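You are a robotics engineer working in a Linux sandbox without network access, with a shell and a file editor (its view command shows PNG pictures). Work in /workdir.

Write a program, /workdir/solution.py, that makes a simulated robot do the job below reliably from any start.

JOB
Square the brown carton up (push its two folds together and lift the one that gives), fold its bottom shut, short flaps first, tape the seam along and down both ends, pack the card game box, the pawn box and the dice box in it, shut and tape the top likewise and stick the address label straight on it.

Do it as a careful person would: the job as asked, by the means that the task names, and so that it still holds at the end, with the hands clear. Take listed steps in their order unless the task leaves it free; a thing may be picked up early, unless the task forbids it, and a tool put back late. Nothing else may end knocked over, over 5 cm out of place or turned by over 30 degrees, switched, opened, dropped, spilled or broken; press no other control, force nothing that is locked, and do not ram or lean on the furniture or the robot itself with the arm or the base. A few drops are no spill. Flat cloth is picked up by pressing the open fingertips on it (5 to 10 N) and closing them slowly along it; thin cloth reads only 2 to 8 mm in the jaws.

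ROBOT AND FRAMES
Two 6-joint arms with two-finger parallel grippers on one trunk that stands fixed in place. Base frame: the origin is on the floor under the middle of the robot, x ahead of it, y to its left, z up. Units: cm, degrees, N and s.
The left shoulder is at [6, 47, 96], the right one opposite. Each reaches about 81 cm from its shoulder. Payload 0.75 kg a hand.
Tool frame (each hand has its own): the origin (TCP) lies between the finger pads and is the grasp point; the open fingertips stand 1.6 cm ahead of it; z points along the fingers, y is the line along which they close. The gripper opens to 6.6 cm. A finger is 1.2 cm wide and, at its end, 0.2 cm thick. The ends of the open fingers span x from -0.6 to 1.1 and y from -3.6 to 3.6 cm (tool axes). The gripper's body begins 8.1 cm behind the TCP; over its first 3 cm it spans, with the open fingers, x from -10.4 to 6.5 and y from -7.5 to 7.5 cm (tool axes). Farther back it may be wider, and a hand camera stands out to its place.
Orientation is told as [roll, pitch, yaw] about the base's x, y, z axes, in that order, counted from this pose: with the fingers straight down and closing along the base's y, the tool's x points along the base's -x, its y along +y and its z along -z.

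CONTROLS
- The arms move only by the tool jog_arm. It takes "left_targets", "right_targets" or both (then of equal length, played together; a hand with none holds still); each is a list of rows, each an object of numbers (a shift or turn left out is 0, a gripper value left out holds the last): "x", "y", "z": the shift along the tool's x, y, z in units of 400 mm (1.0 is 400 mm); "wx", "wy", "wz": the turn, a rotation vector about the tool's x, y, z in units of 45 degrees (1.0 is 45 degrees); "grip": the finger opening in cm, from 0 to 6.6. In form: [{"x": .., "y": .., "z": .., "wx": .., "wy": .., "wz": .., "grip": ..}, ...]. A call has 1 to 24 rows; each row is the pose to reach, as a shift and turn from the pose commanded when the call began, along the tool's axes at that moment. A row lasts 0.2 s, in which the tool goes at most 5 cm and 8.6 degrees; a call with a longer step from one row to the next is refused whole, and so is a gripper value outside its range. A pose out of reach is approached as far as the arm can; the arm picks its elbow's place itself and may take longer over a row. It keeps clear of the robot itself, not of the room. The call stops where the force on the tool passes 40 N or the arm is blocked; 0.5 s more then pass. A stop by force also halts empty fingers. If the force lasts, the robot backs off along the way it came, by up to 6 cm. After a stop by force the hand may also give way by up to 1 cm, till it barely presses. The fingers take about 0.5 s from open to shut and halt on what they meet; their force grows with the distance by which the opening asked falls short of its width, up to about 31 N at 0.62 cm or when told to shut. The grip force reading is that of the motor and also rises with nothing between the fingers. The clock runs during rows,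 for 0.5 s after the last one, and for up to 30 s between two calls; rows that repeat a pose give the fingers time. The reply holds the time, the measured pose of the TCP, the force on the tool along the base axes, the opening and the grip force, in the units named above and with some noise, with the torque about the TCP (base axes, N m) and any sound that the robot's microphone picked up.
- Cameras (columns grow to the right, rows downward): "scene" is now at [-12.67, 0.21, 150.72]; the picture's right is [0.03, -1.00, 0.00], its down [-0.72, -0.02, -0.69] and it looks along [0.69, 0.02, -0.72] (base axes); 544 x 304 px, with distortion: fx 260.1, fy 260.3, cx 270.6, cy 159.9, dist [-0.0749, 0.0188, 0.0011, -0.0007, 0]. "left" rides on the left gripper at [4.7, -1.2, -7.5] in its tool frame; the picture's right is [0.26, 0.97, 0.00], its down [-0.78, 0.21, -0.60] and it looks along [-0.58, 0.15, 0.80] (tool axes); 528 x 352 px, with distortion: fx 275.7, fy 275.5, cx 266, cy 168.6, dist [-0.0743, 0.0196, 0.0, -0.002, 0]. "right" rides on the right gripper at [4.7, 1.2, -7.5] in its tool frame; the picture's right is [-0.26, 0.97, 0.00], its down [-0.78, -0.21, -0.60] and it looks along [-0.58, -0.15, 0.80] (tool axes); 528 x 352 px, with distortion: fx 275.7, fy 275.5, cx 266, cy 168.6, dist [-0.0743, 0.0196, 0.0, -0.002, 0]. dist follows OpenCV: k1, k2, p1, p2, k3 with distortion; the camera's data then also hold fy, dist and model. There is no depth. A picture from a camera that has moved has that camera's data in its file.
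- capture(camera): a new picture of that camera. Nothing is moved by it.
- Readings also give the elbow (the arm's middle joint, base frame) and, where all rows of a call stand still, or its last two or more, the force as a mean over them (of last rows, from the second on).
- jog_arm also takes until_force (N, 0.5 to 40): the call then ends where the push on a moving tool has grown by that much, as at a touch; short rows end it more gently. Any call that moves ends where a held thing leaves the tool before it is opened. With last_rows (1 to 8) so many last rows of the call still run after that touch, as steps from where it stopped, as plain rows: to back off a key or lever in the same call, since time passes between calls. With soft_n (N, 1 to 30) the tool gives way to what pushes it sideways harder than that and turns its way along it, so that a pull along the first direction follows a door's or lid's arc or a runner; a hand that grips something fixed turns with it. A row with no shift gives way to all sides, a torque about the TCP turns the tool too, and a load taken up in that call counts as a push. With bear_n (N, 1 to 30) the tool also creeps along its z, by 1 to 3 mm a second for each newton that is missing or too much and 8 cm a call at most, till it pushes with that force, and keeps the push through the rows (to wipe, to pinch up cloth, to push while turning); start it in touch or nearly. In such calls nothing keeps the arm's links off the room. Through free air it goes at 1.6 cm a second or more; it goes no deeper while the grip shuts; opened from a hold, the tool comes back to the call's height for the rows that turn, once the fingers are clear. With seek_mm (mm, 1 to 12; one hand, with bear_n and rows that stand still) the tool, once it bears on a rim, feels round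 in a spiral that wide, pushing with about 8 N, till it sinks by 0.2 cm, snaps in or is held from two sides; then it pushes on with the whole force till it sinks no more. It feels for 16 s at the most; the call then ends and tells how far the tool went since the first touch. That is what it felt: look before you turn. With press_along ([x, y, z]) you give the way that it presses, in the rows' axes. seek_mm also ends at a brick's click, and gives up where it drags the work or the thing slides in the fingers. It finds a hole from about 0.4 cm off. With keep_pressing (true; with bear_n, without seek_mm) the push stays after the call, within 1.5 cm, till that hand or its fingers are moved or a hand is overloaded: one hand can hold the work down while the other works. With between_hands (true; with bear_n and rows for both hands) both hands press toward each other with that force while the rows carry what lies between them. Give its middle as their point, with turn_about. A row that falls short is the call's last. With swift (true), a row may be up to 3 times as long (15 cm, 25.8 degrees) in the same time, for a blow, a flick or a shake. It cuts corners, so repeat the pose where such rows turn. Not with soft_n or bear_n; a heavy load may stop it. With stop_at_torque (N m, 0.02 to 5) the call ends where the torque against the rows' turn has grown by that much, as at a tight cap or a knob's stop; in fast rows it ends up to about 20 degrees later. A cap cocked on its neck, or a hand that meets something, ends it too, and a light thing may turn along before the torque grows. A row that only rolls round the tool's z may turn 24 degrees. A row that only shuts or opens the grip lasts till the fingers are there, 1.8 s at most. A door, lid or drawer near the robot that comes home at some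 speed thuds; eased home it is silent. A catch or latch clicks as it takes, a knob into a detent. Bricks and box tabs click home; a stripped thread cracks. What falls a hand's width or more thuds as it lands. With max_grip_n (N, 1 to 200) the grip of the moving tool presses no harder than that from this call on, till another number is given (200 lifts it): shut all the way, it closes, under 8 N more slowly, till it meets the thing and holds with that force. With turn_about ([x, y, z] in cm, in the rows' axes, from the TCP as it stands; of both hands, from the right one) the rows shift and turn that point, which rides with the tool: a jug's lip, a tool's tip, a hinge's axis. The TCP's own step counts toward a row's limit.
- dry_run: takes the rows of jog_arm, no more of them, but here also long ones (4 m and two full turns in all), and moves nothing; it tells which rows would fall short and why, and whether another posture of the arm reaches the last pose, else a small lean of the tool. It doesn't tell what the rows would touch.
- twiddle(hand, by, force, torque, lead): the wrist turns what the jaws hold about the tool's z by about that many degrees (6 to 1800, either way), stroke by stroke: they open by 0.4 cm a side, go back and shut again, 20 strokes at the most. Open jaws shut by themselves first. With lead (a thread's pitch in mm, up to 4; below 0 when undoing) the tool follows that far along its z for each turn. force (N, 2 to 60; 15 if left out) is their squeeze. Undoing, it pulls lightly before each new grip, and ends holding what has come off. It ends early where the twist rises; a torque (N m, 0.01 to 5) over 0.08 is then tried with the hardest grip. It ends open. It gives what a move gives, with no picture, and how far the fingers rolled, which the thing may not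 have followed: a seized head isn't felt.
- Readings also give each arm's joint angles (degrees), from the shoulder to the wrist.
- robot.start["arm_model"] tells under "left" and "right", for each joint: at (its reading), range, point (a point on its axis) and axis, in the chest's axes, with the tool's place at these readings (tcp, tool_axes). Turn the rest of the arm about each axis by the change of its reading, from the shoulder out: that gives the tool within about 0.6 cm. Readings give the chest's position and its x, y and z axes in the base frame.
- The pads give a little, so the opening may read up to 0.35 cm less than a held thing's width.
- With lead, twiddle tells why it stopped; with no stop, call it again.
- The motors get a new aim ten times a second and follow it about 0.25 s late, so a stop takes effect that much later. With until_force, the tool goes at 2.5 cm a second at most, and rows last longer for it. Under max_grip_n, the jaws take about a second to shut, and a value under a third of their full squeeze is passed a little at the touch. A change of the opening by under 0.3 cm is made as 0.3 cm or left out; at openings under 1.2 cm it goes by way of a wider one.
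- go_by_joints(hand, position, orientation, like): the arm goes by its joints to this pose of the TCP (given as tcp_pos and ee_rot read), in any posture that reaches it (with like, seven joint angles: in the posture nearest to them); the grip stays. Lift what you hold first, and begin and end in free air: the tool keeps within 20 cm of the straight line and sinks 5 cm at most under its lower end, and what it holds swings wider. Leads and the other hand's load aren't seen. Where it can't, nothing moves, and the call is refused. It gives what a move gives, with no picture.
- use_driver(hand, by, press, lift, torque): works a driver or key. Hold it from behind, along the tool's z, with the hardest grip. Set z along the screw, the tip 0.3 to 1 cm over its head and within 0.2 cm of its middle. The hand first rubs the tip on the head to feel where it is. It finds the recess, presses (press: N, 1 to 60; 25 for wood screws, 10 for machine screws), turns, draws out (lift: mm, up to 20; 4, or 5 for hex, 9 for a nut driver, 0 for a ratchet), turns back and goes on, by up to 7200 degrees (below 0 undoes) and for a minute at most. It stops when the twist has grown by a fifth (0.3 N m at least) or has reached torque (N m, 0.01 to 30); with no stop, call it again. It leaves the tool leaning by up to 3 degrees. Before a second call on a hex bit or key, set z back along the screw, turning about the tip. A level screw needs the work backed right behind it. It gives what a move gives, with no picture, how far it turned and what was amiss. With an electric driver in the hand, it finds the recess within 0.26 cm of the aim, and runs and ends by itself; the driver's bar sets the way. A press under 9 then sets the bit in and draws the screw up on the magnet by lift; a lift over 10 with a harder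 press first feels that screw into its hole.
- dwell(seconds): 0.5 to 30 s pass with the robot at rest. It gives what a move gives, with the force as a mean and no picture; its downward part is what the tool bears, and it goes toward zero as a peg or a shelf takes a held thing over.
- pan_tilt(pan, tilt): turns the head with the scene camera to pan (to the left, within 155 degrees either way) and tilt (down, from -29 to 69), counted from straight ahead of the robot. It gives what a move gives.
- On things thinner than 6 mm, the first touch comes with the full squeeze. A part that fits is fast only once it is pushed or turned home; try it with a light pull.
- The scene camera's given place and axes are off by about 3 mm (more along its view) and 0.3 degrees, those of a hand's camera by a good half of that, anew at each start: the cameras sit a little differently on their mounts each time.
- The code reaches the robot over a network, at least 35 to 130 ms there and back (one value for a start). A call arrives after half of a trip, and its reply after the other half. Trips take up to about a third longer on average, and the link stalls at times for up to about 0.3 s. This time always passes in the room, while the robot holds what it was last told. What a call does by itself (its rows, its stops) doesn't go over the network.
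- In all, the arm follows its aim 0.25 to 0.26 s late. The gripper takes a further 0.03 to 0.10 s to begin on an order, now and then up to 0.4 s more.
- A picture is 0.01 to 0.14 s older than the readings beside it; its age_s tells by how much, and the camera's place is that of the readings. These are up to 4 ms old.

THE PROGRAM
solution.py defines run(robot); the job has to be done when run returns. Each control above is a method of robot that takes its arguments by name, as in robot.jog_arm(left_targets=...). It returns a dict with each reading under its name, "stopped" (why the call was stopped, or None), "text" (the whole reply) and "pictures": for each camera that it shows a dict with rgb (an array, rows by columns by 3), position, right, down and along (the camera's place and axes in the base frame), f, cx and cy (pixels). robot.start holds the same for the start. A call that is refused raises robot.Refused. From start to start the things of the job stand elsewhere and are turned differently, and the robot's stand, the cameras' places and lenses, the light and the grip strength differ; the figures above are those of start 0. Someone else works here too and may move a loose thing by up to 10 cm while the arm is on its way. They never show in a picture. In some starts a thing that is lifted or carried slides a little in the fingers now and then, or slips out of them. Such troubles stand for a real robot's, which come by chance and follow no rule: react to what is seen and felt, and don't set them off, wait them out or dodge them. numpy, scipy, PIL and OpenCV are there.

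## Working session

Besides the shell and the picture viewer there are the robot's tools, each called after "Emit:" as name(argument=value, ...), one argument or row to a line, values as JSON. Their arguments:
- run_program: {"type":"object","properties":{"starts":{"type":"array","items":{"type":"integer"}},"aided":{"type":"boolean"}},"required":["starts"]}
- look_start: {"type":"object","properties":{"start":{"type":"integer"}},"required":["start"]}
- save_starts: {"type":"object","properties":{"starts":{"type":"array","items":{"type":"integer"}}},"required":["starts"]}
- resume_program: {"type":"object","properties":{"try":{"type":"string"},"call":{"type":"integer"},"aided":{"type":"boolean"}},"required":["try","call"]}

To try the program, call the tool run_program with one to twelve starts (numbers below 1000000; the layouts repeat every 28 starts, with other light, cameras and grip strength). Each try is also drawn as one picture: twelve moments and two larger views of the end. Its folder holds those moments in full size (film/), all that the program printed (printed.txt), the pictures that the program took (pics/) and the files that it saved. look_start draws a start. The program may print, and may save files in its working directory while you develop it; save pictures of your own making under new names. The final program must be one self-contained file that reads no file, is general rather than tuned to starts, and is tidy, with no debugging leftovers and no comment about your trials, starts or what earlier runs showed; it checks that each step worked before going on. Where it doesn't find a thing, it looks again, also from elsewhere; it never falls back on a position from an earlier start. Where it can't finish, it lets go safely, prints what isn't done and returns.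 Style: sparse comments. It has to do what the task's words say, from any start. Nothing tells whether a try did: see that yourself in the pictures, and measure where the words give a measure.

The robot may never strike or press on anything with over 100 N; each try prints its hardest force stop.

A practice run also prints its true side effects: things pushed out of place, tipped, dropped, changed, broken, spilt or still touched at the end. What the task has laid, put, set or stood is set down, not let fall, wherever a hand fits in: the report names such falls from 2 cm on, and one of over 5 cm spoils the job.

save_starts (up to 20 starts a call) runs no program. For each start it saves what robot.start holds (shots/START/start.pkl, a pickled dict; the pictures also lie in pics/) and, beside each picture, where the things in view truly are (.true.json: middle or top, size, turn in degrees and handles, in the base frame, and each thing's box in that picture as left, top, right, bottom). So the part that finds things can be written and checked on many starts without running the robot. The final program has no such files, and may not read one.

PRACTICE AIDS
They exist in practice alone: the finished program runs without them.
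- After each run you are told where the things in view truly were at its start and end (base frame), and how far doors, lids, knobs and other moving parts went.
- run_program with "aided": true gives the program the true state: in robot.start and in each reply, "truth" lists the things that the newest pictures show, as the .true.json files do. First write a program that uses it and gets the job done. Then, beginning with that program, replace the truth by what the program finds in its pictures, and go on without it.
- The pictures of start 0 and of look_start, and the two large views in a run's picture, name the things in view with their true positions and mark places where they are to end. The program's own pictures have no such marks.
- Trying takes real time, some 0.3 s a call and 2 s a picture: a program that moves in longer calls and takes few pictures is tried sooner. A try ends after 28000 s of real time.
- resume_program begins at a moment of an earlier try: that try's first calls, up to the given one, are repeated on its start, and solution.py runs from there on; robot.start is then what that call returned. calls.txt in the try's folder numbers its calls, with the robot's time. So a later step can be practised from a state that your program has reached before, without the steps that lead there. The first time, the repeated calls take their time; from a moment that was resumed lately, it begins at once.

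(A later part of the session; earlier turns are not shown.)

```bash
cd /workdir && cat src/20_arm.py
```

```text
JOINTS = [0, 1, 3, 4, 5, 6]
MOST_STRETCH = 59.4
# Degrees by which a joint trails: by friction alone, and per kg m of load by friction and by giving way.
LAG = vec(0.17, 0.27, 0.25, 0.22, 0.18, 0.28)
LOAD_LAG = vec(0.0, 0.8, 0.7, 2.0, 1.0, 1.0)
SAG = vec(3.0, 1.35, 1.35, 4.0, 3.0, 4.0)
STIFFNESS = vec(1.05, 4.6, 4.0, 0.6, 1.1, 0.18)  # N m per degree
MOST_STRAIN = vec(3.0, 0.0, 0.0, 2.0, 1.2, 1.0)
# Joint offsets, then the camera's turn and shift on its mount, then the shift of the arm's foot.
CALIBRATION_SPREAD = np.r_[[2.5] * 6, [0.2] * 3, [0.2] * 3, 0.7, 0.7, 0.15]
# Corners of the gripper's rail, of the housing opposite its camera, and of that camera.
HAND = np.vstack([list(itertools.product(*sides)) for sides in (
    ((-2.5, 2.5), np.linspace(-7.6, 7.6, 7), (-10.3, -7.6)),
    ((-11.5, -9, -6.5), (-3, 0, 3), (-14, -9.5)),
    ((4.5, 6.4), (-2.5, 0, 2.5), (-9.5, -7.3)))])


def finger_points(opening, side, spare=0.0):
    return np.array([(x * (0.55 + 0.34 * back + spare), side * (opening / 2 + y), 1.6 - back + spare) for x in (-1, 1)
                     for back in (0, 1.3, 2.6, 4.4, 6.6) for y in (0.07 * back - spare, 0.2 + 0.39 * back + spare)])


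def hand_points(opening):
    return np.vstack([HAND, finger_points(opening, -1)[1::2], finger_points(opening, 1)[1::2]])


class Arm:
    """Kinematics of one arm, with what pictures of the board have told about its errors."""

    def __init__(self, name, start):
        model, chest = start['arm_model'][name], np.array(start['chest position'], float)
        self.name, self.side = name, 1 if name == 'left' else -1
        self.home = np.array(model['at'])[JOINTS]
        self.limits = np.array(model['range'])[JOINTS]
        self.points = np.array(model['point'])[JOINTS] + chest
        self.axes = np.array([unit(model['axis'][j]) for j in JOINTS])
        self.tool = Pose(model['tcp'] + chest, Rotation.from_matrix(np.array(model['tool_axes']).T).as_matrix())
        self.errors = np.zeros(len(CALIBRATION_SPREAD))
        self.doubt = np.diag(CALIBRATION_SPREAD ** 2)
        self.trim = np.zeros(6)
        self.read(start)
        self.mount = self.reading.inv() @ Camera(name, start['pictures'][name]).pose
        self.empty()
        self.restart()

    def empty(self):
        """Forgets what the hand held: its name and width, mass and middle, outline, and the way it came."""
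        self.held, self.load, self.cargo, self.trail = None, (0.0, np.zeros(3)), np.zeros((0, 3)), []
        self.contact = Z

    def read(self, reply):
        self.reading = Pose(reply[self.name + '_tcp_pos'], from_rpy(reply[self.name + '_ee_rot']))
        self.joints = np.array(reply[self.name + '_joint angles'])[JOINTS]
        self.opening, self.squeeze = reply[self.name + '_gripper_width'], reply[self.name + '_gripper_force']
        self.force = np.array(reply[self.name + '_ft_force']) #dev

    def restart(self, command=None):
        self.command, self.adrift = command or self.reading, command is None
        self.goal, self.goal_joints = self.pose, self.joints + self.errors[:6]
        self.lead, self.push, self.strain = np.zeros(6), np.zeros(3), np.zeros(6)

    def chain(self, q):
        R, t, points, axes = np.eye(3), np.zeros(3), [], []
        for point, axis, angle in zip(self.points, self.axes, q - self.home):
            points.append(R @ point + t)
            axes.append(R @ axis)
            step = turn(axis * angle)
            t, R = t + R @ (point - step @ point), R @ step
        return Pose(t, R) @ self.tool, np.array(points), np.array(axes)

    @property
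    def bounds(self):
        return self.limits.T + self.errors[:6] + [[2], [-2]]

    def stretch(self, pose):
        """The distance from the shoulder to the wrist."""
        return np.linalg.norm(pose @ (-20 * Z) - self.points[1] - self.errors[12:])

    def within_reach(self, pose):
        """The pose, leaned a little toward the shoulder where the arm is too short for it."""
        stretch, point = self.stretch(pose), pose @ self.contact
        if stretch < MOST_STRETCH:
            return pose
        axis = np.cross(pose @ (-20 * Z) - point, self.points[1] - point) / stretch
        return pose.turned(unit(axis) * min(10, np.degrees((stretch - MOST_STRETCH) / np.linalg.norm(axis))), point)

    def solve(self, pose, q, rounds=30, free_wrist=False):
        """True joint angles near q for this pose, and how far they miss it."""
        pose = self.within_reach(pose).shifted(-self.errors[12:])
        low, high = self.bounds + free_wrist * np.outer([-999, 999], [0, 0, 0, 1, 1, 1])
        for _ in range(rounds):
            now, points, axes = self.chain(q)
            miss = np.r_[pose.p - now.p, 20 * cv2.Rodrigues(pose.R @ now.R.T)[0].ravel()]
            if np.linalg.norm(miss) < 0.01:
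                break
            J = np.vstack([np.cross(axes, now.p - points).T, 20 * axes.T])
            step = np.degrees(J.T @ np.linalg.solve(J @ J.T + 0.3 * np.eye(6), miss))
            q = np.clip(q + step / max(1, np.abs(step).max() / 20), low, high)
        return q, np.linalg.norm(miss)

    def postures(self, pose):
        """The joint angles for this pose with the wrist bent either way."""
        if self.stretch(pose) > MOST_STRETCH + 4:
            return []
        wrist = pose @ (-20 * Z) - self.points[1]
        seed = vec(-self.side * np.degrees(np.arctan2(wrist[1], wrist[0])), 10, 90, 0, 60, 0)
        q, miss = self.solve(pose, seed, rounds=80, free_wrist=True)
        both = [wrap(q), wrap(q * [1, 1, 1, 1, -1, 1] + [0, 0, 0, 180, 0, 180])]
        return [q for q, miss in (self.solve(pose, q) for q in both) if miss < 0.3]

    def follow(self, q, poses):
        """Joint angles along straight legs through the poses; None if out of reach or if the wrist would whirl."""
        track = [q]
        for a, b in zip(poses, poses[1:]):
            gap = b.minus(a)
            count = int(max(np.linalg.norm(gap[:3]) / 8, np.linalg.norm(gap[3:]) / 3)) + 1
            for i in range(count):
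                q, miss = self.solve(a.toward(b, (i + 1) / count), q)
                if miss > 0.5 or np.abs(q - track[-1]).max() > 25:
                    return None
                track.append(q)
        return np.array(track)

    def best_track(self, poses):
        """The easiest way through the poses from any posture, with its cost."""
        tracks = [t for t in (self.follow(q, poses) for q in self.postures(poses[0])) if t is not None]
        costs = [np.abs(np.diff(t, axis=0)).max(initial=0) + np.abs(t[0] - self.goal_joints).max() / 20
                 + np.maximum(15 - np.minimum(t - self.bounds[0], self.bounds[1] - t), 0).max() for t in tracks]
        strained = 5 * max(0, max(map(self.stretch, poses)) - 57)
        return (tracks[np.argmin(costs)], min(costs) + strained) if tracks else (None, np.inf)

    def easiest(self, ways):
        return min(ways, key=lambda poses: self.best_track(poses)[1])

    def either_way(self, poses):
        """These poses or the same with the hand rolled half round."""
        return self.easiest([poses, [pose @ Pose(R=turn(180 * Z)) for pose in poses]])

    def hull(self, q):
        """Balls that cover the arm, the hand and what it holds: middles and radii."""
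        tool, points, _ = self.chain(q)
        wrist = tool @ (-20 * Z)
        links = np.vstack([np.linspace(points[1], points[2], 5), np.linspace(points[2], wrist, 9),
                           np.linspace(wrist, tool @ (-13 * Z), 3)])
        hand = tool @ np.vstack([hand_points(self.opening), self.cargo])
        return np.vstack([links, hand]) + self.errors[12:], np.r_[[3.8] * len(links), [0] * len(hand)]

    def true_pose(self, errors):
        change = self.chain(self.joints + errors[:6])[0].minus(self.chain(self.joints)[0])
        return self.reading.nudged(change).shifted(errors[12:])

    @property
    def pose(self):
        return self.true_pose(self.errors)

    @property
    def eye(self):
        return self.mount.nudged(self.errors[6:12])

    def camera_pose(self, errors=None):
        errors = self.errors if errors is None else errors
        return self.true_pose(errors) @ self.mount.nudged(errors[6:12])

    def learn(self, seen, spread):
        """Kalman update with a camera pose measured on the board."""
        noise = spread + np.diag(np.repeat([0.15, 0.08], 3) ** 2)
        errors = self.errors.copy()
        for _ in range(2):
            guess = self.camera_pose(errors)
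            H = np.array([self.camera_pose(errors + 0.1 * e).minus(guess) * 10 for e in np.eye(len(errors))]).T
            gain = self.doubt @ H.T @ np.linalg.inv(H @ self.doubt @ H.T + noise)
            errors = self.errors + gain @ (seen.minus(guess) + H @ (errors - self.errors))
        change = errors - self.errors
        self.errors, self.doubt = errors, self.doubt - gain @ H @ self.doubt
        self.goal_joints = self.goal_joints + change[:6]
        self.goal = self.chain(self.goal_joints)[0].shifted(errors[12:])

    def levers(self, q):
        tool, points, axes = self.chain(q)
        return np.cross(axes, tool @ self.contact - points) / 100

    def torques(self, q):
        """What the weight of the arm and its load puts on each joint (kg m)."""
        tool, points, axes = self.chain(q)
        masses = ((0.8, 0.35 * points[1] + 0.65 * points[2], 2), (0.75, (points[2] + tool @ (-20 * Z)) / 2, 3),
                  (0.8, tool @ (-11 * Z), 6), (self.load[0], tool @ self.load[1], 6))
        return sum(mass * np.cross(axes, at - points)[:, 2] * (np.arange(6) < joints) for mass, at, joints in masses) / -100

    def needed_strain(self):
        """How far to lead the soft joints so that they stop giving way to the present load."""
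        miss = self.goal_joints - self.joints - self.errors[:6]
        return np.clip(self.strain + 0.8 * miss, -MOST_STRAIN, MOST_STRAIN)

    def plan(self, poses, push, strain, ramp):
        """For each pose the push (N), the joint angles, the side of their friction, and the pose to command."""
        q, lead, steps = self.goal_joints, self.lead, []
        efforts = np.linspace(np.r_[self.push, self.strain], np.r_[push, strain], ramp + 1)
        for k, pose in enumerate(poses):
            push, strain = np.split(efforts[min(k + 1, ramp)], [3])
            after, miss = self.solve(pose, q)
            if miss > 1.5:
                raise Failed(f'the {self.name} hand cannot reach {np.round(pose.p)}')
            torques = self.torques(after)
            q, lead = after, np.clip(lead + 6 * (after - q), -1, 1)
            ahead = lead * (LAG + LOAD_LAG * np.abs(torques)) - SAG * torques + self.trim
            ahead = ahead + self.levers(q) @ push / STIFFNESS + strain
            steps.append((pose, push, strain, q, lead, self.chain(q - self.errors[:6] + ahead)[0]))
        return steps

    def row(self, command, grip):
        local = self.command.inv() @ command
        values = np.r_[local.p / 40, turn_of(local.R) / 45]
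        row = dict(zip(('x', 'y', 'z', 'wx', 'wy', 'wz'), map(float, values)))
        return row if grip is None else dict(row, grip=float(grip))


def short_steps(plans):
    """Splits the steps whose commands lie farther apart than a row may go."""
    short, last = {arm: [] for arm in plans}, {arm: arm.command for arm in plans}
    for steps in zip(*plans.values()):
        gaps = [step[-1].minus(last[arm]) for arm, step in zip(plans, steps)]
        count = int(max(max(np.linalg.norm(g[:3]) / 8.4, np.linalg.norm(g[3:]) / 4.8) for g in gaps)) + 1
        for arm, step in zip(plans, steps):
            short[arm] += [(*step[:-1], last[arm].toward(step[-1], (i + 1) / count)) for i in range(count)]
            last[arm] = step[-1]
    return short


def spare_room(room, wanted):
    """How much more room than wanted there is all along a track; near a cramped end, less will do."""
    rise = 0.3 * np.arange(len(room)) - 0.5
    return (room - np.minimum(wanted, np.minimum(room[0] + rise, room[-1] + rise[::-1]))).min()


class Body:
    """Both arms and the cameras, moved along paths of true poses."""

    def __init__(self, robot):
        self.robot = robot
        self.left, self.right = Arm('left', robot.start), Arm('right', robot.start)
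        self.arms, self.sounds = (self.left, self.right), ''
        self.things = {'table': Block(Pose(), (0, -99, 0), (150, 99, TABLE)),
                       'stand': Block(Pose(), (-40, -60, 0), (21, 60, 83.5))}

    def take(self, reply):
        for arm in self.arms:
            arm.read(reply)
            if reply['stopped']:
                arm.restart()
        self.sounds += str(reply.get('heard') or '')
        return reply

    def heard(self, sound):
        """Whether this sound has come since the last time of asking."""
        found, self.sounds = sound in self.sounds, self.sounds.replace(sound, '')
        return found

    def drive(self, paths, speed=15.0, grip=None, push=None, firm=False, spin=32.0, **options):
        """Plays {arm: poses} together at this speed (cm/s), each hand pushing with the force given for it."""
        fine, ramp = {arm: [arm.goal] for arm in paths}, 0
        pushes = {arm: np.zeros(3) if push is None else push.get(arm, np.zeros(3)) for arm in paths}
        change = max(np.linalg.norm(pushes[arm] - arm.push) for arm in paths)
        for k in range(max(map(len, paths.values()))):
            legs = {arm: (fine[arm][-1], poses[min(k, len(poses) - 1)]) for arm, poses in paths.items()}
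            gaps = [b.minus(a) for a, b in legs.values()]
            count = max(max(np.linalg.norm(g[3:]) / speed, np.linalg.norm(g[:3]) / spin) for g in gaps)
            count = max(1, int(np.ceil(max(count / 0.2, 0 if k else change / 2.5) - 1e-6)))
            ramp = ramp or count
            for arm, (a, b) in legs.items():
                fine[arm] += [a.toward(b, (i + 1) / count) for i in range(count)]
        plans = {arm: arm.plan(poses[1:], pushes[arm], arm.needed_strain() * firm, ramp) for arm, poses in fine.items()}
        self.play(plans, grip if isinstance(grip, dict) else dict.fromkeys(paths, grip), options)

    def play(self, plans, grips, options):
        losses = 0
        while any(plans.values()):
            plans = short_steps(plans)
            rows = {arm.name + '_targets': [arm.row(step[-1], grips.get(arm)) for step in steps[:24]]
                    for arm, steps in plans.items()}
            stopped = self.take(self.robot.jog_arm(**rows, **options))['stopped']
            # A pad that comes off the card also counts as a thing lost, so the opening decides.
            row = stopped and re.search(r'row (\d+)', stopped)
            done = int(row[1]) - 1 if row else 0 if stopped else 24
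            for arm, steps in plans.items():
                arm.trail += [step[3] for step in steps[:done:4]]
                if not stopped:
                    arm.goal, arm.push, arm.strain, arm.goal_joints, arm.lead, arm.command = steps[:24][-1]
            self.check_holds()
            losses += bool(stopped)
            if stopped and ('left the tool' not in stopped or losses > 5):
                raise Failed(stopped)
            plans = {arm: steps[done:] for arm, steps in plans.items()}

    def move(self, arm, *poses, **options):
        self.drive({arm: poses}, **options)

    def glide(self, arm, *stops):
        """Moves gently through these joint angles."""
        stops = [arm.goal_joints, *stops]
        track = np.vstack([np.linspace(a, b, int(np.abs(b - a).max() / 24) + 2)[1:] for a, b in zip(stops, stops[1:])])
        self.move(arm, *(arm.chain(q)[0].shifted(arm.errors[12:]) for q in track), spin=41)

    def settle(self, *arms, within=0.2, tries=2):
        """Trims the command until the readings are at the goal; for free air only."""
        for _ in range(tries):
            misses = {arm: arm.goal.minus(arm.pose) for arm in arms}
            off = [arm for arm, m in misses.items() if np.linalg.norm(m * np.repeat([0.2, 1], 3)) > within]
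            if not off:
                return
            for arm in off:
                miss = arm.goal_joints - arm.joints - arm.errors[:6]
                miss[np.abs(miss) < 0.12] = 0
                arm.trim = np.clip(arm.trim + 0.7 * miss * (np.abs(arm.lead) == 1), -1.5, 1.5)
                arm.lead = np.where(miss == 0, arm.lead, np.sign(miss))
            self.drive({arm: [arm.goal] for arm in off})

    def grip(self, arm, opening, force=200):
        rows = {arm.name + '_targets': [arm.row(arm.command, opening)] * 2}
        self.take(self.robot.jog_arm(**rows, max_grip_n=force))

    def lower(self, arm, name, pose):
        """Lowers the open fingers around a thing."""
        self.move(arm, pose, speed=5)
        if arm.pose.p[2] > pose.p[2] + 0.9:
            raise Failed(f'a finger has landed on the {name}')

    def seize(self, arm, name, least, most, force=200):
        """Shuts the fingers on a thing, which has to keep them so far apart."""
        self.grip(arm, 0, force)
        S(arm) #dev
        if not least <= arm.opening <= most:
            raise Failed(f'the fingers missed the {name}')
        arm.held, arm.trail = (name, least), [arm.goal_joints]

    def release(self, arm, opening):
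        arm.empty()
        self.grip(arm, opening)

    def check_holds(self):
        for arm in self.arms:
            if arm.held and arm.opening < 0.8 * arm.held[1]:
                name = arm.held[0]
                arm.empty()
                raise Failed(f'the {name} slipped out of the fingers')

    def let_go(self):
        """Takes back what the hands carry, opens them and draws them clear."""
        paths = {}
        for arm in self.arms:
            with contextlib.suppress(Failed):
                for q in arm.trail[::-1] if arm.held else ():
                    self.jump(arm, q)
            arm.empty()
            back = Z if arm.goal.R[2, 2] < -0.85 else unit(0.3 * Z - arm.goal.R[:, 2])
            paths[arm], q = [arm.goal] * 3, arm.goal_joints
            for distance in range(2, 25, 2):
                if self.room(arm, [q])[0] > (3 if distance > 10 else 9):
                    break
                q, miss = arm.solve(arm.goal.shifted(distance * back), q)
                paths[arm] += [arm.goal.shifted(distance * back)] * int(miss < 1)
        with contextlib.suppress(Failed):
            self.drive(paths, speed=8, grip=6.6, max_grip_n=200)

    def room(self, arm, track, ignore=()):
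        """For each set of joint angles, the least distance between this arm and anything else."""
        other = self.left if arm is self.right else self.right
        others, reach = other.hull(other.goal_joints)
        blocks = [block for name, block in self.things.items() if name not in ignore]
        return np.array([min((cdist(points, others) - reach - radii[:, None]).min() - 1,
                             *((block.distance(points) - radii).min() for block in blocks))
                         for points, radii in map(arm.hull, track)])

    def effort(self, arm, poses, *touched):
        """How awkward and how cramped it is for this arm to follow the poses."""
        track, cost = arm.best_track(poses)
        if track is None:
            return cost
        room = self.room(arm, track, ('table', *touched))
        return cost + 8 * max(0, 2.5 - room.min()) + 6 * np.mean(np.maximum(0, 3.5 - room) ** 2)

    def jump(self, arm, q, splits=3):
        """Goes by the joints, which also makes the commanded pose known."""
        aimed = np.clip(q - arm.errors[:6] - SAG * arm.torques(q), *(arm.limits + [0.5, -0.5]).T)
        command = arm.chain(aimed)[0]
        try:
            reply = self.robot.go_by_joints(hand=arm.name, position=command.p.tolist(),
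                                            orientation=to_rpy(command.R).tolist(), like=np.insert(aimed, 2, 0).tolist())
        except self.robot.Refused as refusal:
            if not splits:
                raise Failed(f'the {arm.name} arm would not move: {refusal}')
            self.jump(arm, (arm.goal_joints + q) / 2, splits - 1)
            return self.jump(arm, q, splits - 1)
        stopped = self.take(reply)['stopped']
        arm.restart(None if stopped else command)
        arm.trim, arm.trail = np.zeros(6), arm.trail + [arm.goal_joints]
        self.check_holds()
        if stopped:
            raise Failed(f'the {arm.name} arm was stopped: {stopped}')

    def travel(self, arm, goal):
        """Goes to these joint angles, over and around what is in the way."""
        start, chance = arm.goal_joints, np.random.default_rng(0)
        up, out = vec(0, -12, 0, 0, 0, 0), vec(-15, 0, 0, 0, 0, 0)
        routes = [[]] + [[start + a * up + c * out, goal + b * up + c * out]
                         for c in (0, 1, 3) for a, b in ((1, 1), (2, 2), (3, 3), (1, 3), (3, 1))]
        routes += [[start + up, (start + goal) / 2 + 2 * up + chance.normal(0, 30, 6), goal + up] for _ in range(30)]
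        best = (-np.inf, None, None)
        for route in routes:
            stops = [start, *np.clip(np.reshape(route, (-1, 6)), *arm.bounds), goal]
            legs = [np.linspace(a, b, int(np.abs(b - a) @ (1, 1, 0.8, 0.4, 0.4, 0.2) / 4) + 2)
                    for a, b in zip(stops, stops[1:])]
            room = self.room(arm, np.vstack(legs))
            best = max(best, (spare_room(room, 3.5), room, stops), key=lambda choice: choice[0])
            if best[0] > 0:
                break
        _, room, stops = best
        if spare_room(room, 1.3) < -0.3:
            raise Failed(f'the {arm.name} arm found no free way')
        for q in stops[1:]:
            self.jump(arm, q)

    def reach(self, arm, pose, then=(), **options):
        """Goes through free air to the pose, in a posture from which the further poses can be followed."""
        track, _ = arm.best_track([pose, *then])
        if track is None:
            raise Failed(f'the {arm.name} arm has no posture for the work at {np.round(pose.p)}')
        arm.opening = max(arm.opening, options.get('grip', 0))
        straight = arm.follow(arm.goal_joints, [arm.goal, pose])
        direct = straight is not None and np.abs(straight[-1] - track[0]).max() < 20 and not arm.adrift
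        if direct:
            direct = spare_room(self.room(arm, straight), 2.5) > 0 and np.abs(np.diff(straight, axis=0)).max() < 16
        if not direct:
            self.travel(arm, track[0])
        self.move(arm, pose, **{'speed': 20, 'spin': 40, **options})

    def picture(self, name):
        return Camera(name, self.robot.capture(camera=name)['pictures'][name])
```

```bash
cd /workdir && cat src/50_station.py; cat src/45_tape.py
```

```text
BOXES = {'card game box': vec(9.0, 5.6, 2.2), 'pawn box': vec(7.0, 5.2, 3.0), 'dice box': vec(5.8, 4.0, 2.0)}
COLOURS = {'tape gun': 'blue', 'label': 'white', 'card game box': 'green', 'pawn box': 'blue', 'dice box': 'red',
           'carton': 'brown'}
# For each rigid thing: how high its frame lies over the board, and its corners in that frame.
BOUNDS = {'tape gun': (2.9, (-29.5, -1.2, -2.9), (1.2, 11.4, 2.7)), 'label': (7.5, (-5.7, -3.8, -0.05), (5.7, 3.8, 0)),
          **{name: (0, size * (-0.5, -0.5, 0), size * (0.5, 0.5, 1)) for name, size in BOXES.items()}}


def coloured_shape(name):
    """Faces and edge weights of the part of a thing that has its colour: of the gun, the handle and the hub."""
    if name != 'tape gun':
        return box_faces(*BOUNDS[name][1:]), np.full((6, 4), 0.25 if name == 'label' else 0.5)
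    hub = [vec(-10.5, 6, 2.6) + 3.7 * np.array([0 * X, *(heading(a + b) for b in (0, 22.5, 45))]) for a in range(0, 360, 45)]
    return np.vstack([box_faces((-29.5, 2.1, -1.6), (-16.5, 4.6, 1.6)), hub]), np.array([[0.5] * 4] * 6 + [[0, 1, 1, 0]] * 8)


class Station(Body):
    """Finds the things on the board and keeps track of them."""
    vain_looks = 0

    def look(self, arm, slack=0.7, learn=True):
        """A picture of this hand's camera, placed by the board's lines where they show."""
        camera = self.picture(arm.name).at(arm.camera_pose())
        found = locate_camera(camera, self.board, slack)
        if found is None:
            return camera
        if learn:
            arm.learn(*found)
        expected = np.diag(np.repeat([0.6 * slack, 0.3 * slack], 3) ** 2)
        change = expected @ np.linalg.solve(expected + found[1], found[0].minus(arm.camera_pose()))
        return camera.at(arm.camera_pose().nudged(change))

    def park(self, *arms):
        for arm in arms:
            pose = Pose((24, 52 * arm.side, 108), DOWN)
            if np.linalg.norm(pose.p - arm.goal.p) > 2:
                self.reach(arm, pose)

    def views(self, arms):
        """Pictures of the board, from the head and then from the hands that are free to move."""
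        self.park(*arms)
        yield self.picture('scene')
        yield self.picture('scene')
        for arm in arms:
            for y in (28, 8) if arm is self.left else (-42, -18):
                self.reach(arm, Pose((30, y, 112), DOWN), grip=6.6)
                yield self.look(arm)
            self.park(arm)

    def get_bearings(self):
        for arm in self.arms:
            self.jump(arm, arm.solve(Pose((30, 38 * arm.side, 108), DOWN), arm.joints)[0])
        self.park(*self.arms)
        for pan, tilt in ((-12, 50), (0, 45), (-25, 55)):
            self.take(self.robot.pan_tilt(pan=pan, tilt=tilt))
            self.backdrop = self.picture('scene')
            self.board = find_board(self.backdrop)
            if self.board:
                break
        else:
            raise Failed('the packing board was not found')
        self.things['leaflet'] = Block(self.board, (24, -60, 0), (60, 60, 26))
        views = {self.right: [((40, -42, 100), (0, 20, 0)), ((45, -30, 97), (20, 0, 90)), ((40, -18, 99), (10, -5, -50))],
                 self.left: [((36, 22, 100), (-10, 20, 0)), ((45, 22, 99), (-5, 0, -90)), ((40, 16, 99), (-25, 0, 40))]}
        for k in range(3):
            self.drive({arm: [Pose(poses[k][0], from_rpy(poses[k][1]))] for arm, poses in views.items()}, spin=40)
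            for arm in views:
                self.look(arm, slack=(3, 1.5, 1.5)[k])
        for arm in views:
            if np.sqrt(np.diag(arm.doubt)[:6]).max() > 1.5:
                raise Failed(f'the {arm.name} camera could not be placed on the board')

    def hidden(self, camera):
        """The pixels that the robot may cover."""
        solids = []
        for arm in self.arms:
            if camera.name == arm.name:
                solids += [arm.pose @ finger_points(arm.opening, side, 0.15) for side in (-1, 1)]
            elif camera.name == 'scene':
                points, radii = arm.hull(arm.joints + arm.errors[:6])
                solids += [arm.pose @ HAND, *(arm.pose @ finger_points(arm.opening, side, 0.5) for side in (-1, 1))]
                solids += [middle + 5 * np.vstack([camera.pose.R.T, -camera.pose.R.T]) for middle in points[radii > 0]]
        return camera.covered(solids)

    def sight(self, camera, name):
        mat = self.board @ (np.random.default_rng(0).uniform(-1, 1, (3000, 3)) * (*MAT, 0))
        colours = np.nan_to_num(camera.sample(mat))
        colours = colours[(saturation(colours) < 0.3) & (colours.min(1) > 40)]
        grey = np.median(colours, 0) if len(colours) > 20 else np.full(3, 110.0)
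        evidence = likeness(camera, COLOURS[name], grey)
        if name == 'carton' and camera.name == 'scene':
            # Wood is brown too, so beside the mat only what has changed counts.
            change = cv2.GaussianBlur(np.log((camera.image + 10) / (self.backdrop.image + 10)), (0, 0), 0.7)
            change = np.linalg.norm(change - np.median(change, (0, 1)), axis=-1)
            wood = likeness(self.backdrop, 'brown', grey) > -0.5
            wood &= ~camera.covered([Block(self.board, (-MAT[0], -MAT[1], 0), (*MAT, 0)).points()])
            evidence[wood] = np.minimum(evidence, np.clip(4 * change - 0.8, -0.5, 0.5))[wood]
        if name == 'carton' and 'tape gun' in self.things:
            evidence[camera.covered([Block(self.things['tape gun'].pose, (-16, 0, -2.9), (-5, 12, 2.7)).points()])] *= 0.1
        if name == 'pawn box' and 'tape gun' in self.things:
            parts = np.split(self.things['tape gun'].pose @ coloured_shape('tape gun')[0].reshape(-1, 3), [24])
            evidence[cv2.dilate(camera.covered(parts).astype(np.uint8), np.ones((5, 5))) > 0] = -1
        return Sight(camera, evidence, self.hidden(camera))

    def note(self, name, pose):
        self.things[name] = Block(pose, *BOUNDS[name][1:])
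        if name == 'label':
            self.things['feeder'] = Block(pose, (-3.4, -6, -7.5), (8.6, 6, 0))

    def locate(self, camera, name, near=None):
        """The pose of a thing that lies level, near a given one or anywhere on the board; None if it doesn't show."""
        sight, (faces, weights) = self.sight(camera, name), coloured_shape(name)
        if near:
            faces, weights, z = faces[:6], weights[:6], near.p[2]
            groups = [[(*near.p[:2], near.yaw + yaw) for yaw in (range(-90, 90, 15) if name in BOXES else [0])]]
        else:
            middle, z = faces[:6].mean((0, 1)), TABLE + BOUNDS[name][0]
            groups = [[(*(p - turn(Z * yaw) @ middle)[:2], yaw) for yaw in range(-90, 270 if name == 'tape gun' else 90, 15)]
                      for p in sight.patches(self.board, z + middle[2], np.ptp(faces[:6], axis=(0, 1))[:2].mean())]
        fits = [flat_pose(*search(lambda x: sight.score(flat_pose(*x, z) @ faces, weights), guesses, vec(0.7, 0.7, 7)), z)
                for guesses in groups]
        if name == 'label' and not near:
            # Unlike a patch of sun, the label has the black front of its feeder under it.
            fits = [pose for pose in fits if camera.sample(pose @ np.linspace((-3.4, -3, -5), (-3.4, 3, -5), 9)).mean() < 55]
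        pose = max(fits, key=lambda pose: sight.quality(pose @ faces), default=None)
        self.seen = (sight.quality(pose @ faces), sight, (pose @ faces, weights)) if pose else (0, sight, None) #dev
        return pose if pose and sight.quality(pose @ faces) > (0.45 if near else 0.8 if name == 'label' else 0.65) else None

    def find(self, name, arms=None, camera=None):
        """Looks whether the thing is still where it was, and else for its new place."""
        was = self.things[name].pose if name in self.things else None
        for camera in itertools.chain([camera] if camera else [], self.views(self.arms if arms is None else arms)):
            pose = was and self.locate(camera, name, was)
            if pose and np.linalg.norm(pose.p - was.p) < 1.2:
                return
            pose = self.locate(camera, name)
            TP(self, name, pose) #dev
            if pose:
                return self.note(name, pose)
        raise Failed(f'the {name} was not found')

    def lookout(self, arm, target, then):
        """Brings the hand to where its camera has the target in full view, if it can, turned as for the poses to come."""
        for way, after in ((0, then), (0, []), (60, []), (-60, []), (180, [])):
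            upright = turn(Z * (way + (0, 45, -45)[self.vain_looks % 3])) @ aim(-Z, then[0].R[:, 1])
            poses = [tip(target, upright @ turn(-Y * tilt), arm.eye @ (distance * Z))
                     for tilt in (10, 0, -15, 25) for distance in (22, 27)]
            costs = [self.effort(arm, [pose, *after[:1]]) + arm.best_track([pose, *after])[1] / 2 + k
                     for k, pose in enumerate(poses)]
            if min(costs) < np.inf:
                break
        self.reach(arm, poses[np.argmin(costs)], after, grip=6.6)

    def confirm(self, arm, name, close=False):
        """The exact pose of a thing that this hand's camera has to see about where it was."""
        was, middle = self.things[name].pose, coloured_shape(name)[0][:6].mean((0, 1))
        pose = self.locate(self.picture(arm.name).at(arm.camera_pose()) if close else self.look(arm), name, was)
        TP(self, name, pose) #dev
        self.vain_looks = 0 if pose or close else self.vain_looks + 1
        if pose:
            self.note(name, pose)
        slack = 2 if not close else 0.8 if name in BOXES else 1.1
        if not pose or np.linalg.norm(pose @ middle - was @ middle) > slack or abs(pose.minus(was)[2]) > 10 * slack:
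            raise Failed(f'the {name} has moved')
        return pose

    def expect(self, carton, *maybe):
        """Notes how the carton should be now, and how else it may be if the step has failed."""
        self.carton, self.maybe, self.things['carton'] = carton, maybe, carton.block()
        return carton

    def locate_carton(self, camera, like, sides=()):
        """Score and state of a carton that lies or stands as the given one does; fits the flaps of these sides."""
        sight, flaps = self.sight(camera, 'carton'), like.flaps.copy()
        frame, steps = like.pose if like.upright else like.base, vec(1, 1, 4, 5)
        play = 2.4 if like.sealed or min(flaps[:2]) > 55 else 65
        expected = vec(*frame.p[:2], frame.yaw, like.angle)

        def made(x):
            if like.upright:
                return Carton.standing(*x[:3], np.clip(x[3], 90 - play, 90 + play), flaps, like.sealed)
            return Carton.lying(flat_pose(*x[:3]), np.clip(x[3], 2, 135))

        def score(x):
            surprise = np.r_[5 * np.tanh((x - expected) / steps / 3), 7 * np.tanh((flaps - like.flaps) / 20)]
            return sight.score(*made(x).shape()) - surprise @ surprise

        def flap_score(side, angle):
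            flaps[side] = angle
            return score(x)

        x = search(score, expected + np.array(list(itertools.product((-1.2, 0, 1.2), repeat=4))) * steps, steps)
        if sight.quality(made(x).shape()[0]) < 0.75 or np.abs((x - expected) / steps).max() > 2:
            angles = {like.angle, 90 - play * 0.6, 90 + play * 0.6} if like.upright else (4, 30, 55, 80)
            guesses = [(*(self.board @ vec(a, b, 0))[:2], frame.yaw + yaw, angle) for a in range(-16, 13, 4)
                       for b in range(-20, 25, 4) for yaw in range(-45, 46, 15) for angle in angles]
            x = max(x, search(score, guesses, 2 * steps), key=score)
        for side in 2 * sides:
            flaps[side] = max(range(-9, 112 if side in ENDS else 91, 3), key=lambda angle: flap_score(side, angle))
            x = climb(score, x, steps / 2)
        self.seen = sight.quality(made(x).shape()[0]), sight, made(x).shape() #dev
        return (score(x), made(x)) if sight.quality(made(x).shape()[0]) > 0.5 else (-np.inf, None)

    def see_carton(self, sides=(), arms=None):
        self.things['carton'] = self.carton.block()
        for camera in self.views(self.arms if arms is None else arms):
            fits = [self.locate_carton(camera, like, sides) for like in (self.carton, *self.maybe)]
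            carton = max(fits, key=lambda fit: fit[0])[1]
            if self.maybe: P('  scores', [round(f[0], 0) for f in fits]); self.locate_carton(camera, carton or self.carton) #dev
            carton = TS(self, carton, carton or self.carton, sides) #dev
            if carton:
                return self.expect(carton)
        raise Failed('the carton was not found')

    def shows_inside(self, name):
        """Whether the right hand's camera sees this box in the open carton; glare may hide it from one place."""
        arm, top = self.right, self.carton.rim.shifted(FLAP * Z)
        for eye in ((-5, 0, 15), (3, 3, 15)):
            poses = [top @ Pose(R=turn(Z * way)) @ tip(eye, pointing(0, 112), arm.eye.p) for way in (0, 180)]
            self.reach(arm, min(poses, key=lambda pose: self.effort(arm, [pose])), grip=6.6)
            camera = self.picture(arm.name).at(arm.camera_pose())
            inside = camera.covered([Block(self.carton.pose, (-10, -7.5, 0), (10, 7.5, 0)).points()])
            inside &= (camera.image.max(-1) > 45) & ~self.hidden(camera)
            count = (self.sight(camera, name).coarse[inside] > (-0.9 if COLOURS[name] == 'green' else 0.45)).sum()
            P('  inside', count); INSIDE(self) #dev
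            if count > 300:
                return True
        return False

    def fallen_in(self, name):
        """Looks for a box that has left the hand, and tells whether it is in the carton."""
        if self.shows_inside(name):
            return True
        self.find(name)
        if self.carton.block().distance(self.things[name].pose.p + Z) < 0:
            del self.things[name]
        return name not in self.things

    def watch_carton(self, sides=(), slack=1.2):
        """Looks at the carton past the hands, which stay where they are; it has to be about as expected."""
        seen = self.locate_carton(self.picture('scene'), self.carton, sides)[1]
        seen = TS(self, seen, self.carton, sides) #dev
        miss = (seen or self.carton).pose.minus(self.carton.pose)
        if np.linalg.norm(miss[3:]) > slack or abs(miss[2]) > 5 * slack:
            raise Failed('the carton has moved')
        return seen or self.carton

    def survey(self):
        self.get_bearings()
        camera = next(self.views(self.arms))
        for name in BOUNDS:
            self.find(name, camera=camera)
        self.gun_home = self.things['tape gun'].pose
        self.expect(Carton.lying(self.board, 2))
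        self.see_carton()

    def spot(self, azimuth, y=-14):
        """Where the carton can stand, turned this way, nearest to where the hands work best."""
        others = [block.points(4) for name, block in self.things.items() if name in (*BOUNDS, 'feeder')]

        def cost(pose):
            room = Carton(pose).block().distance(np.vstack([*others, np.zeros(3)])).min()
            overhang = max(0, -10.5 - (self.board.inv() @ pose.p)[0])
            return np.hypot(1.5 * (pose.p[0] - 43), pose.p[1] - y) + 5 * max(0, 2.5 - room) + 5 * overhang

        return min((flat_pose(a, b, azimuth) for a in range(39, 50) for b in range(y - 8, y + 11)), key=cost)


# The gun's frame: the origin in the roller, x from the handle to the roller, y toward the roll.
GUN_TILT, GUN_PIVOT = 45, vec(-19.3, 3.35, 0)
GUN_OUTLINE = np.array([(x, y, z) for x, y in ((1, -1), (0, 3), (-7, 10), (-14, 10), (-12, 0.5)) for z in (-2.9, 2.7)]
                       + [(-29.5, 3.35, 0)])
WALL_ROLL, TOP_ROLL = 12.6, 1.5


def gun_grip(tilt):
    """The tool in the gun's frame once the gun has swung by this angle in the fingers."""
    return tip((-18.7, 3.35, -1.7), turn(180 * Z) @ DOWN).turned(-tilt * Y, vec(-18.7, 0, -1.3))


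GUN_GRIP = gun_grip(GUN_TILT + 2)


def tipped(gun, angle):
    """The tool's pose when it has raised the lying gun about its nose by this angle."""
    return gun.turned(gun.R @ Y * angle, gun @ vec(1.0, -0.5, -2.9)) @ gun_grip(angle)


def gun_at(x, z, slope, y=0.0):
    """The gun in the frame on the carton's top, whose x runs along the seam away from the robot."""
    axes = np.column_stack([vec(cosd(slope), 0, -sind(slope)), vec(sind(slope), 0, cosd(slope)), -Y])
    return Pose((x, y, z), axes)


class Strip:
    """Lays tape with the held gun; the rip of the roll tells that it sticks."""

    def __init__(self, body, top):
        self.body, self.arm, self.top = body, body.right, top
        self.skew = self.slide = self.aside = self.lean = 0.0
        self.forces = {'far': 4.8, 'top': 4.8, 'near': 5.4}

    def held(self, skew):
        return GUN_GRIP.turned(-Z * skew, GUN_PIVOT).shifted(-X * self.slide)

    def roller(self, skew=None):
        return (self.top.inv() @ self.arm.pose @ self.held(self.skew if skew is None else skew).inv()).p

    def go(self, x, z, slope, push=np.zeros(3), speed=4):
        self.arm.contact = self.held(self.skew).inv().p
        pose = self.top @ gun_at(x, z, slope, self.aside + self.lean) @ self.held(self.skew)
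        self.body.move(self.arm, pose, speed=speed, push={self.arm: self.top.R @ push})
        TR(self, push) #dev

    @staticmethod
    def place(face, along):
        """Where the roller stands on this face, the gun's slope there, and the face's normal."""
        if face == 'top':
            return along, TOP_ROLL, 73 + 0.7 * along, Z
        return (WALL_ROLL, along, 95, X) if face == 'far' else (-WALL_ROLL, along, 24, -X)

    def hover(self, face, along, gap, speed=4):
        x, z, slope, normal = self.place(face, along)
        self.skew = self.lean = 0.0
        self.go(x + gap * normal[0], z + gap * normal[2], slope, speed=speed)

    def press(self, face, along, force):
        """Rolls there under this force, and learns from the touch how the gun has given way in the fingers."""
        x, z, slope, normal = self.place(face, along)
        self.go(x, z, slope, -force * normal)
        if face == 'far':
            self.skew = min(np.arange(-3, 16, 0.25), key=lambda skew: abs(self.roller(skew)[0] - x))
        else:
            self.slide = np.clip(self.slide + (self.roller() - (x, 0, z)) @ normal, -2, 2)
        self.lean = np.clip(self.lean + 0.6 * (self.aside - self.roller()[1]), -0.6, 0.6)

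    def land(self, face, along):
        self.hover(face, along, 0.6)
        self.body.settle(self.arm)
        self.press(face, along, 3)
        self.press(face, along, self.forces[face])

    def roll(self, face, behind, along):
        """Rolls on to this place and tells whether tape has come, if need be under more force."""
        if behind != along:
            if face == 'top':
                self.body.heard('rip')
            self.press(face, along, self.forces[face])
        if self.body.heard('rip'):
            return True
        for force in np.arange(self.forces[face] + 0.8, 6.5, 0.8):
            self.press(face, along, force)
            if self.body.heard('rip'):
                self.forces[face] = force
                return True
        return False

    def stick(self, face, behind, along):
        """Lays the tape up to this place; where none comes, the roller is off the seam and tries to either side."""
        middle, first = self.aside, behind == along
        for shift in (0, -0.9, 0.9, -1.9, 1.9):
            if shift:
                self.hover(face, along, 1.0)
                self.aside = middle + shift
                self.hover(face, behind, 1.0)
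                self.land(face, behind)
            if self.roll(face, behind, along):
                self.aside += 0.4 * first * np.sign(shift)
                return
        raise Failed('the tape has not stuck all along')

    def run(self, face, stations, halfway=None):
        self.body.heard('rip')
        self.land(face, stations[0])
        for k, along in enumerate(stations):
            self.stick(face, stations[max(k - 1, 0)], along)
            if k == 2 and halfway:
                halfway()
        P(face, f'f{self.forces[face]:.1f} sk{self.skew:.0f} sl{self.slide:.1f} y{self.aside:.1f}', *ROLL); ROLL.clear() #dev
        self.hover(face, stations[-1], 1.2)

    def leave(self):
        """Takes the gun from wherever it is to the carton's right."""
        gun = self.top.inv() @ self.arm.goal @ GUN_GRIP.inv()
        out = gun.shifted(X * np.sign(gun.p[0]) * 2 * (gun.p[2] < 1 and abs(gun.p[0]) > 11))
        up = out.shifted(Z * max(0, 4 - gun.p[2]))
        aside = gun_at(0.7 * gun.p[0], 6, 75, -22)
        self.body.move(self.arm, *(self.top @ pose @ GUN_GRIP for pose in (out, up, aside)), speed=12)
```

```bash
cd /workdir && cat pic | head -40; cat zoom | head -30; grep -h "feeder [0-9-]" runs/08[0-9]_start*/printed.txt | head -5; for r in runs/087_start* runs/089_start*; do b=$(basename $r); echo -n "$b "; ./lg $b | grep -E "\] feeder|still on its feeder;" | cut -c1-60 | tr '\n' ' '; echo; done
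```

```text
#!/usr/bin/env python3
"""pic cols scale run:call ..."""
import sys; sys.path.insert(0, '/workdir')
from lib import *
cols, k = int(sys.argv[1]), float(sys.argv[2]); tiles = []
for a in sys.argv[3:]:
    if ':' in a: run, a = a.split(':')
    pics = load(run)['pics']; n = min(pics, key=lambda m: abs(m - int(a) - 0.1)); c, p = pics[n]; im = np.zeros((352, 544, 3), np.uint8); r = np.asarray(p['rgb'], np.uint8); im[:r.shape[0], :r.shape[1]] = r
    im = cv2.resize(im, None, fx=k, fy=k, interpolation=cv2.INTER_CUBIC if k > 1 else cv2.INTER_AREA); cv2.putText(im, f'{run} {n} {c}', (3, 14), 0, 0.5, (255, 255, 0), 1); tiles.append(im)
sheet(tiles, cols)
#!/usr/bin/env python3
# zoom run:call ... : crops of scene pictures round the carton -> tmp/m.png
from lib import *
tiles = []
for a in sys.argv[1:]:
    run, n = a.split(':'); j, cam = snap(run, int(n)); c = cam.project(j.carton.rim.p); k = 3.2; size = 380
    im = cv2.warpAffine(cam.image, np.c_[np.eye(2) * k, size / 2 - k * c], (size, size), flags=cv2.INTER_CUBIC)
    im = (255 * (im.clip(0, 255) / 255) ** 0.7).astype(np.uint8); cv2.putText(im, a, (3, 14), 0, 0.5, (255, 255, 0), 1); tiles.append(im)
sheet(tiles, min(4, len(tiles)))
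087_start56 [505] feeder 0.0 
087_start57 [498] feeder 0.0 
087_start58 [508] feeder 0.0 
087_start59 [597] feeder 0.0 
087_start60 [534] feeder 0.0 
087_start61 [511] feeder 0.0 
087_start62 [525] feeder 0.0 
087_start63 [534] feeder 0.0 
087_start64 [530] feeder 0.0 
087_start65 [648] feeder 0.0 
087_start66 
087_start67 [489] feeder 0.0 
089_start66 [504] feeder 0.0 
089_start68 [523] PRINT the label is still on its feeder; trying again [548] PRINT the label is still on its feeder; trying again [573] PRINT the label is still on its feeder; trying again 
089_start69 [534] PRINT the label is still on its feeder; trying again [559] PRINT the label is still on its feeder; trying again [584] feeder 0.0 
089_start70 [494] feeder 0.0 
089_start71 
089_start72 [509] feeder 0.0 
089_start73 [534] feeder 0.0 
089_start74 [528] feeder 0.0 
089_start75 [574] feeder 0.0 
089_start84 [518] feeder 0.0 
089_start85 [504] feeder 0.0 
089_start86 [511] feeder 0.0 
```

```bash
cd /workdir && ./lg 089_start69 | sed -n '/\[52[0-9]\]/,$p' | cut -c1-200 | head -30; ./pic 2 1.5 089_start68:515 523 089_start69:534 584
```

```text
[523] see [42.6 -14.5 81.2] yaw -30.6 th 91.8 [94 94 90 90] q0.95 
[528] see label q0.89 err [0.3 -0.1] 0 
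[531] l tip [60 20.3 84.3] miss [-0.3 -1.2 0.3 0.4 0.1 0.7] F [-9.4 5.1 11.4] w 0.0
[533] L [64.6, 18.5, 92.6] -100.0 39 [7.6, 11.4, 0.0] in tool [0.31 1.04 5.85] ['address label', 'label feeder']
[534] PRINT the label is still on its feeder; trying again
[534] at stick_label peel_label
[547] see [42.7 -14.4 81.2] yaw -30.8 th 91.4 [94 94 90 90] q0.95 
[551] see label q0.92 err [0.3 -0] 0 
[556] l tip [60 20 84.4] miss [-0.4 -0.7 0.3 0.3 -0.2 0.7] F [-8.6 4.3 9.8] w 0.0
[558] L [64.6, 18.5, 92.7] -99.0 39 [7.6, 11.4, 0.0] in tool [0.01 1.03 5.83] ['address label', 'label feeder']
[559] PRINT the label is still on its feeder; trying again
[559] at stick_label peel_label
[572] see [42.7 -14.4 81.2] yaw -30.8 th 91.4 [94 94 90 90] q0.95 
[576] see label q0.90 err [0.3 0] 0 
[581] l tip [60.2 20.2 84.3] miss [-0.2 -1 -0 0.3 -0 0.7] F [-10.1 5.2 12] w 0.0
[583] L [64.9, 18.9, 92.8] -97.0 38 [7.6, 11.4, 0.0] in tool [0.11 1.03 5.78] ['address label', 'label feeder']
[584] feeder 0.0
[585] see [42.7 -14.4 81.2] yaw -30.8 th 91.4 [94 94 90 90] q0.96 err [-0.1 0] 0.3 th-1 [0 -1 -0 -0]
[597] see [42.7 -14.5 81.2] yaw -30.9 th 92.1 [94 94 90 90] q0.86 err [-0.2 -0] 0.2 th+0 [0 -1 -0 -0]
[598] L [45.2, -12.3, 92.1] -121.0 39 [7.6, 11.4, 0.0] in tool [0.04 1.06 5.85] ['address label', 'label feeder']
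[640] see [42.9 -12.8 81.2] yaw -36.1 th 92.1 [94 94 90 90] q0.78 
[641] see label q0.98 err [0.1 0] 0 
[641] C?
[641] T address label centre=[44.7, -10.2, 86.4] yaw=-126.0 tilt=0
[641] ALL DONE
[641] real time 2121.89
```

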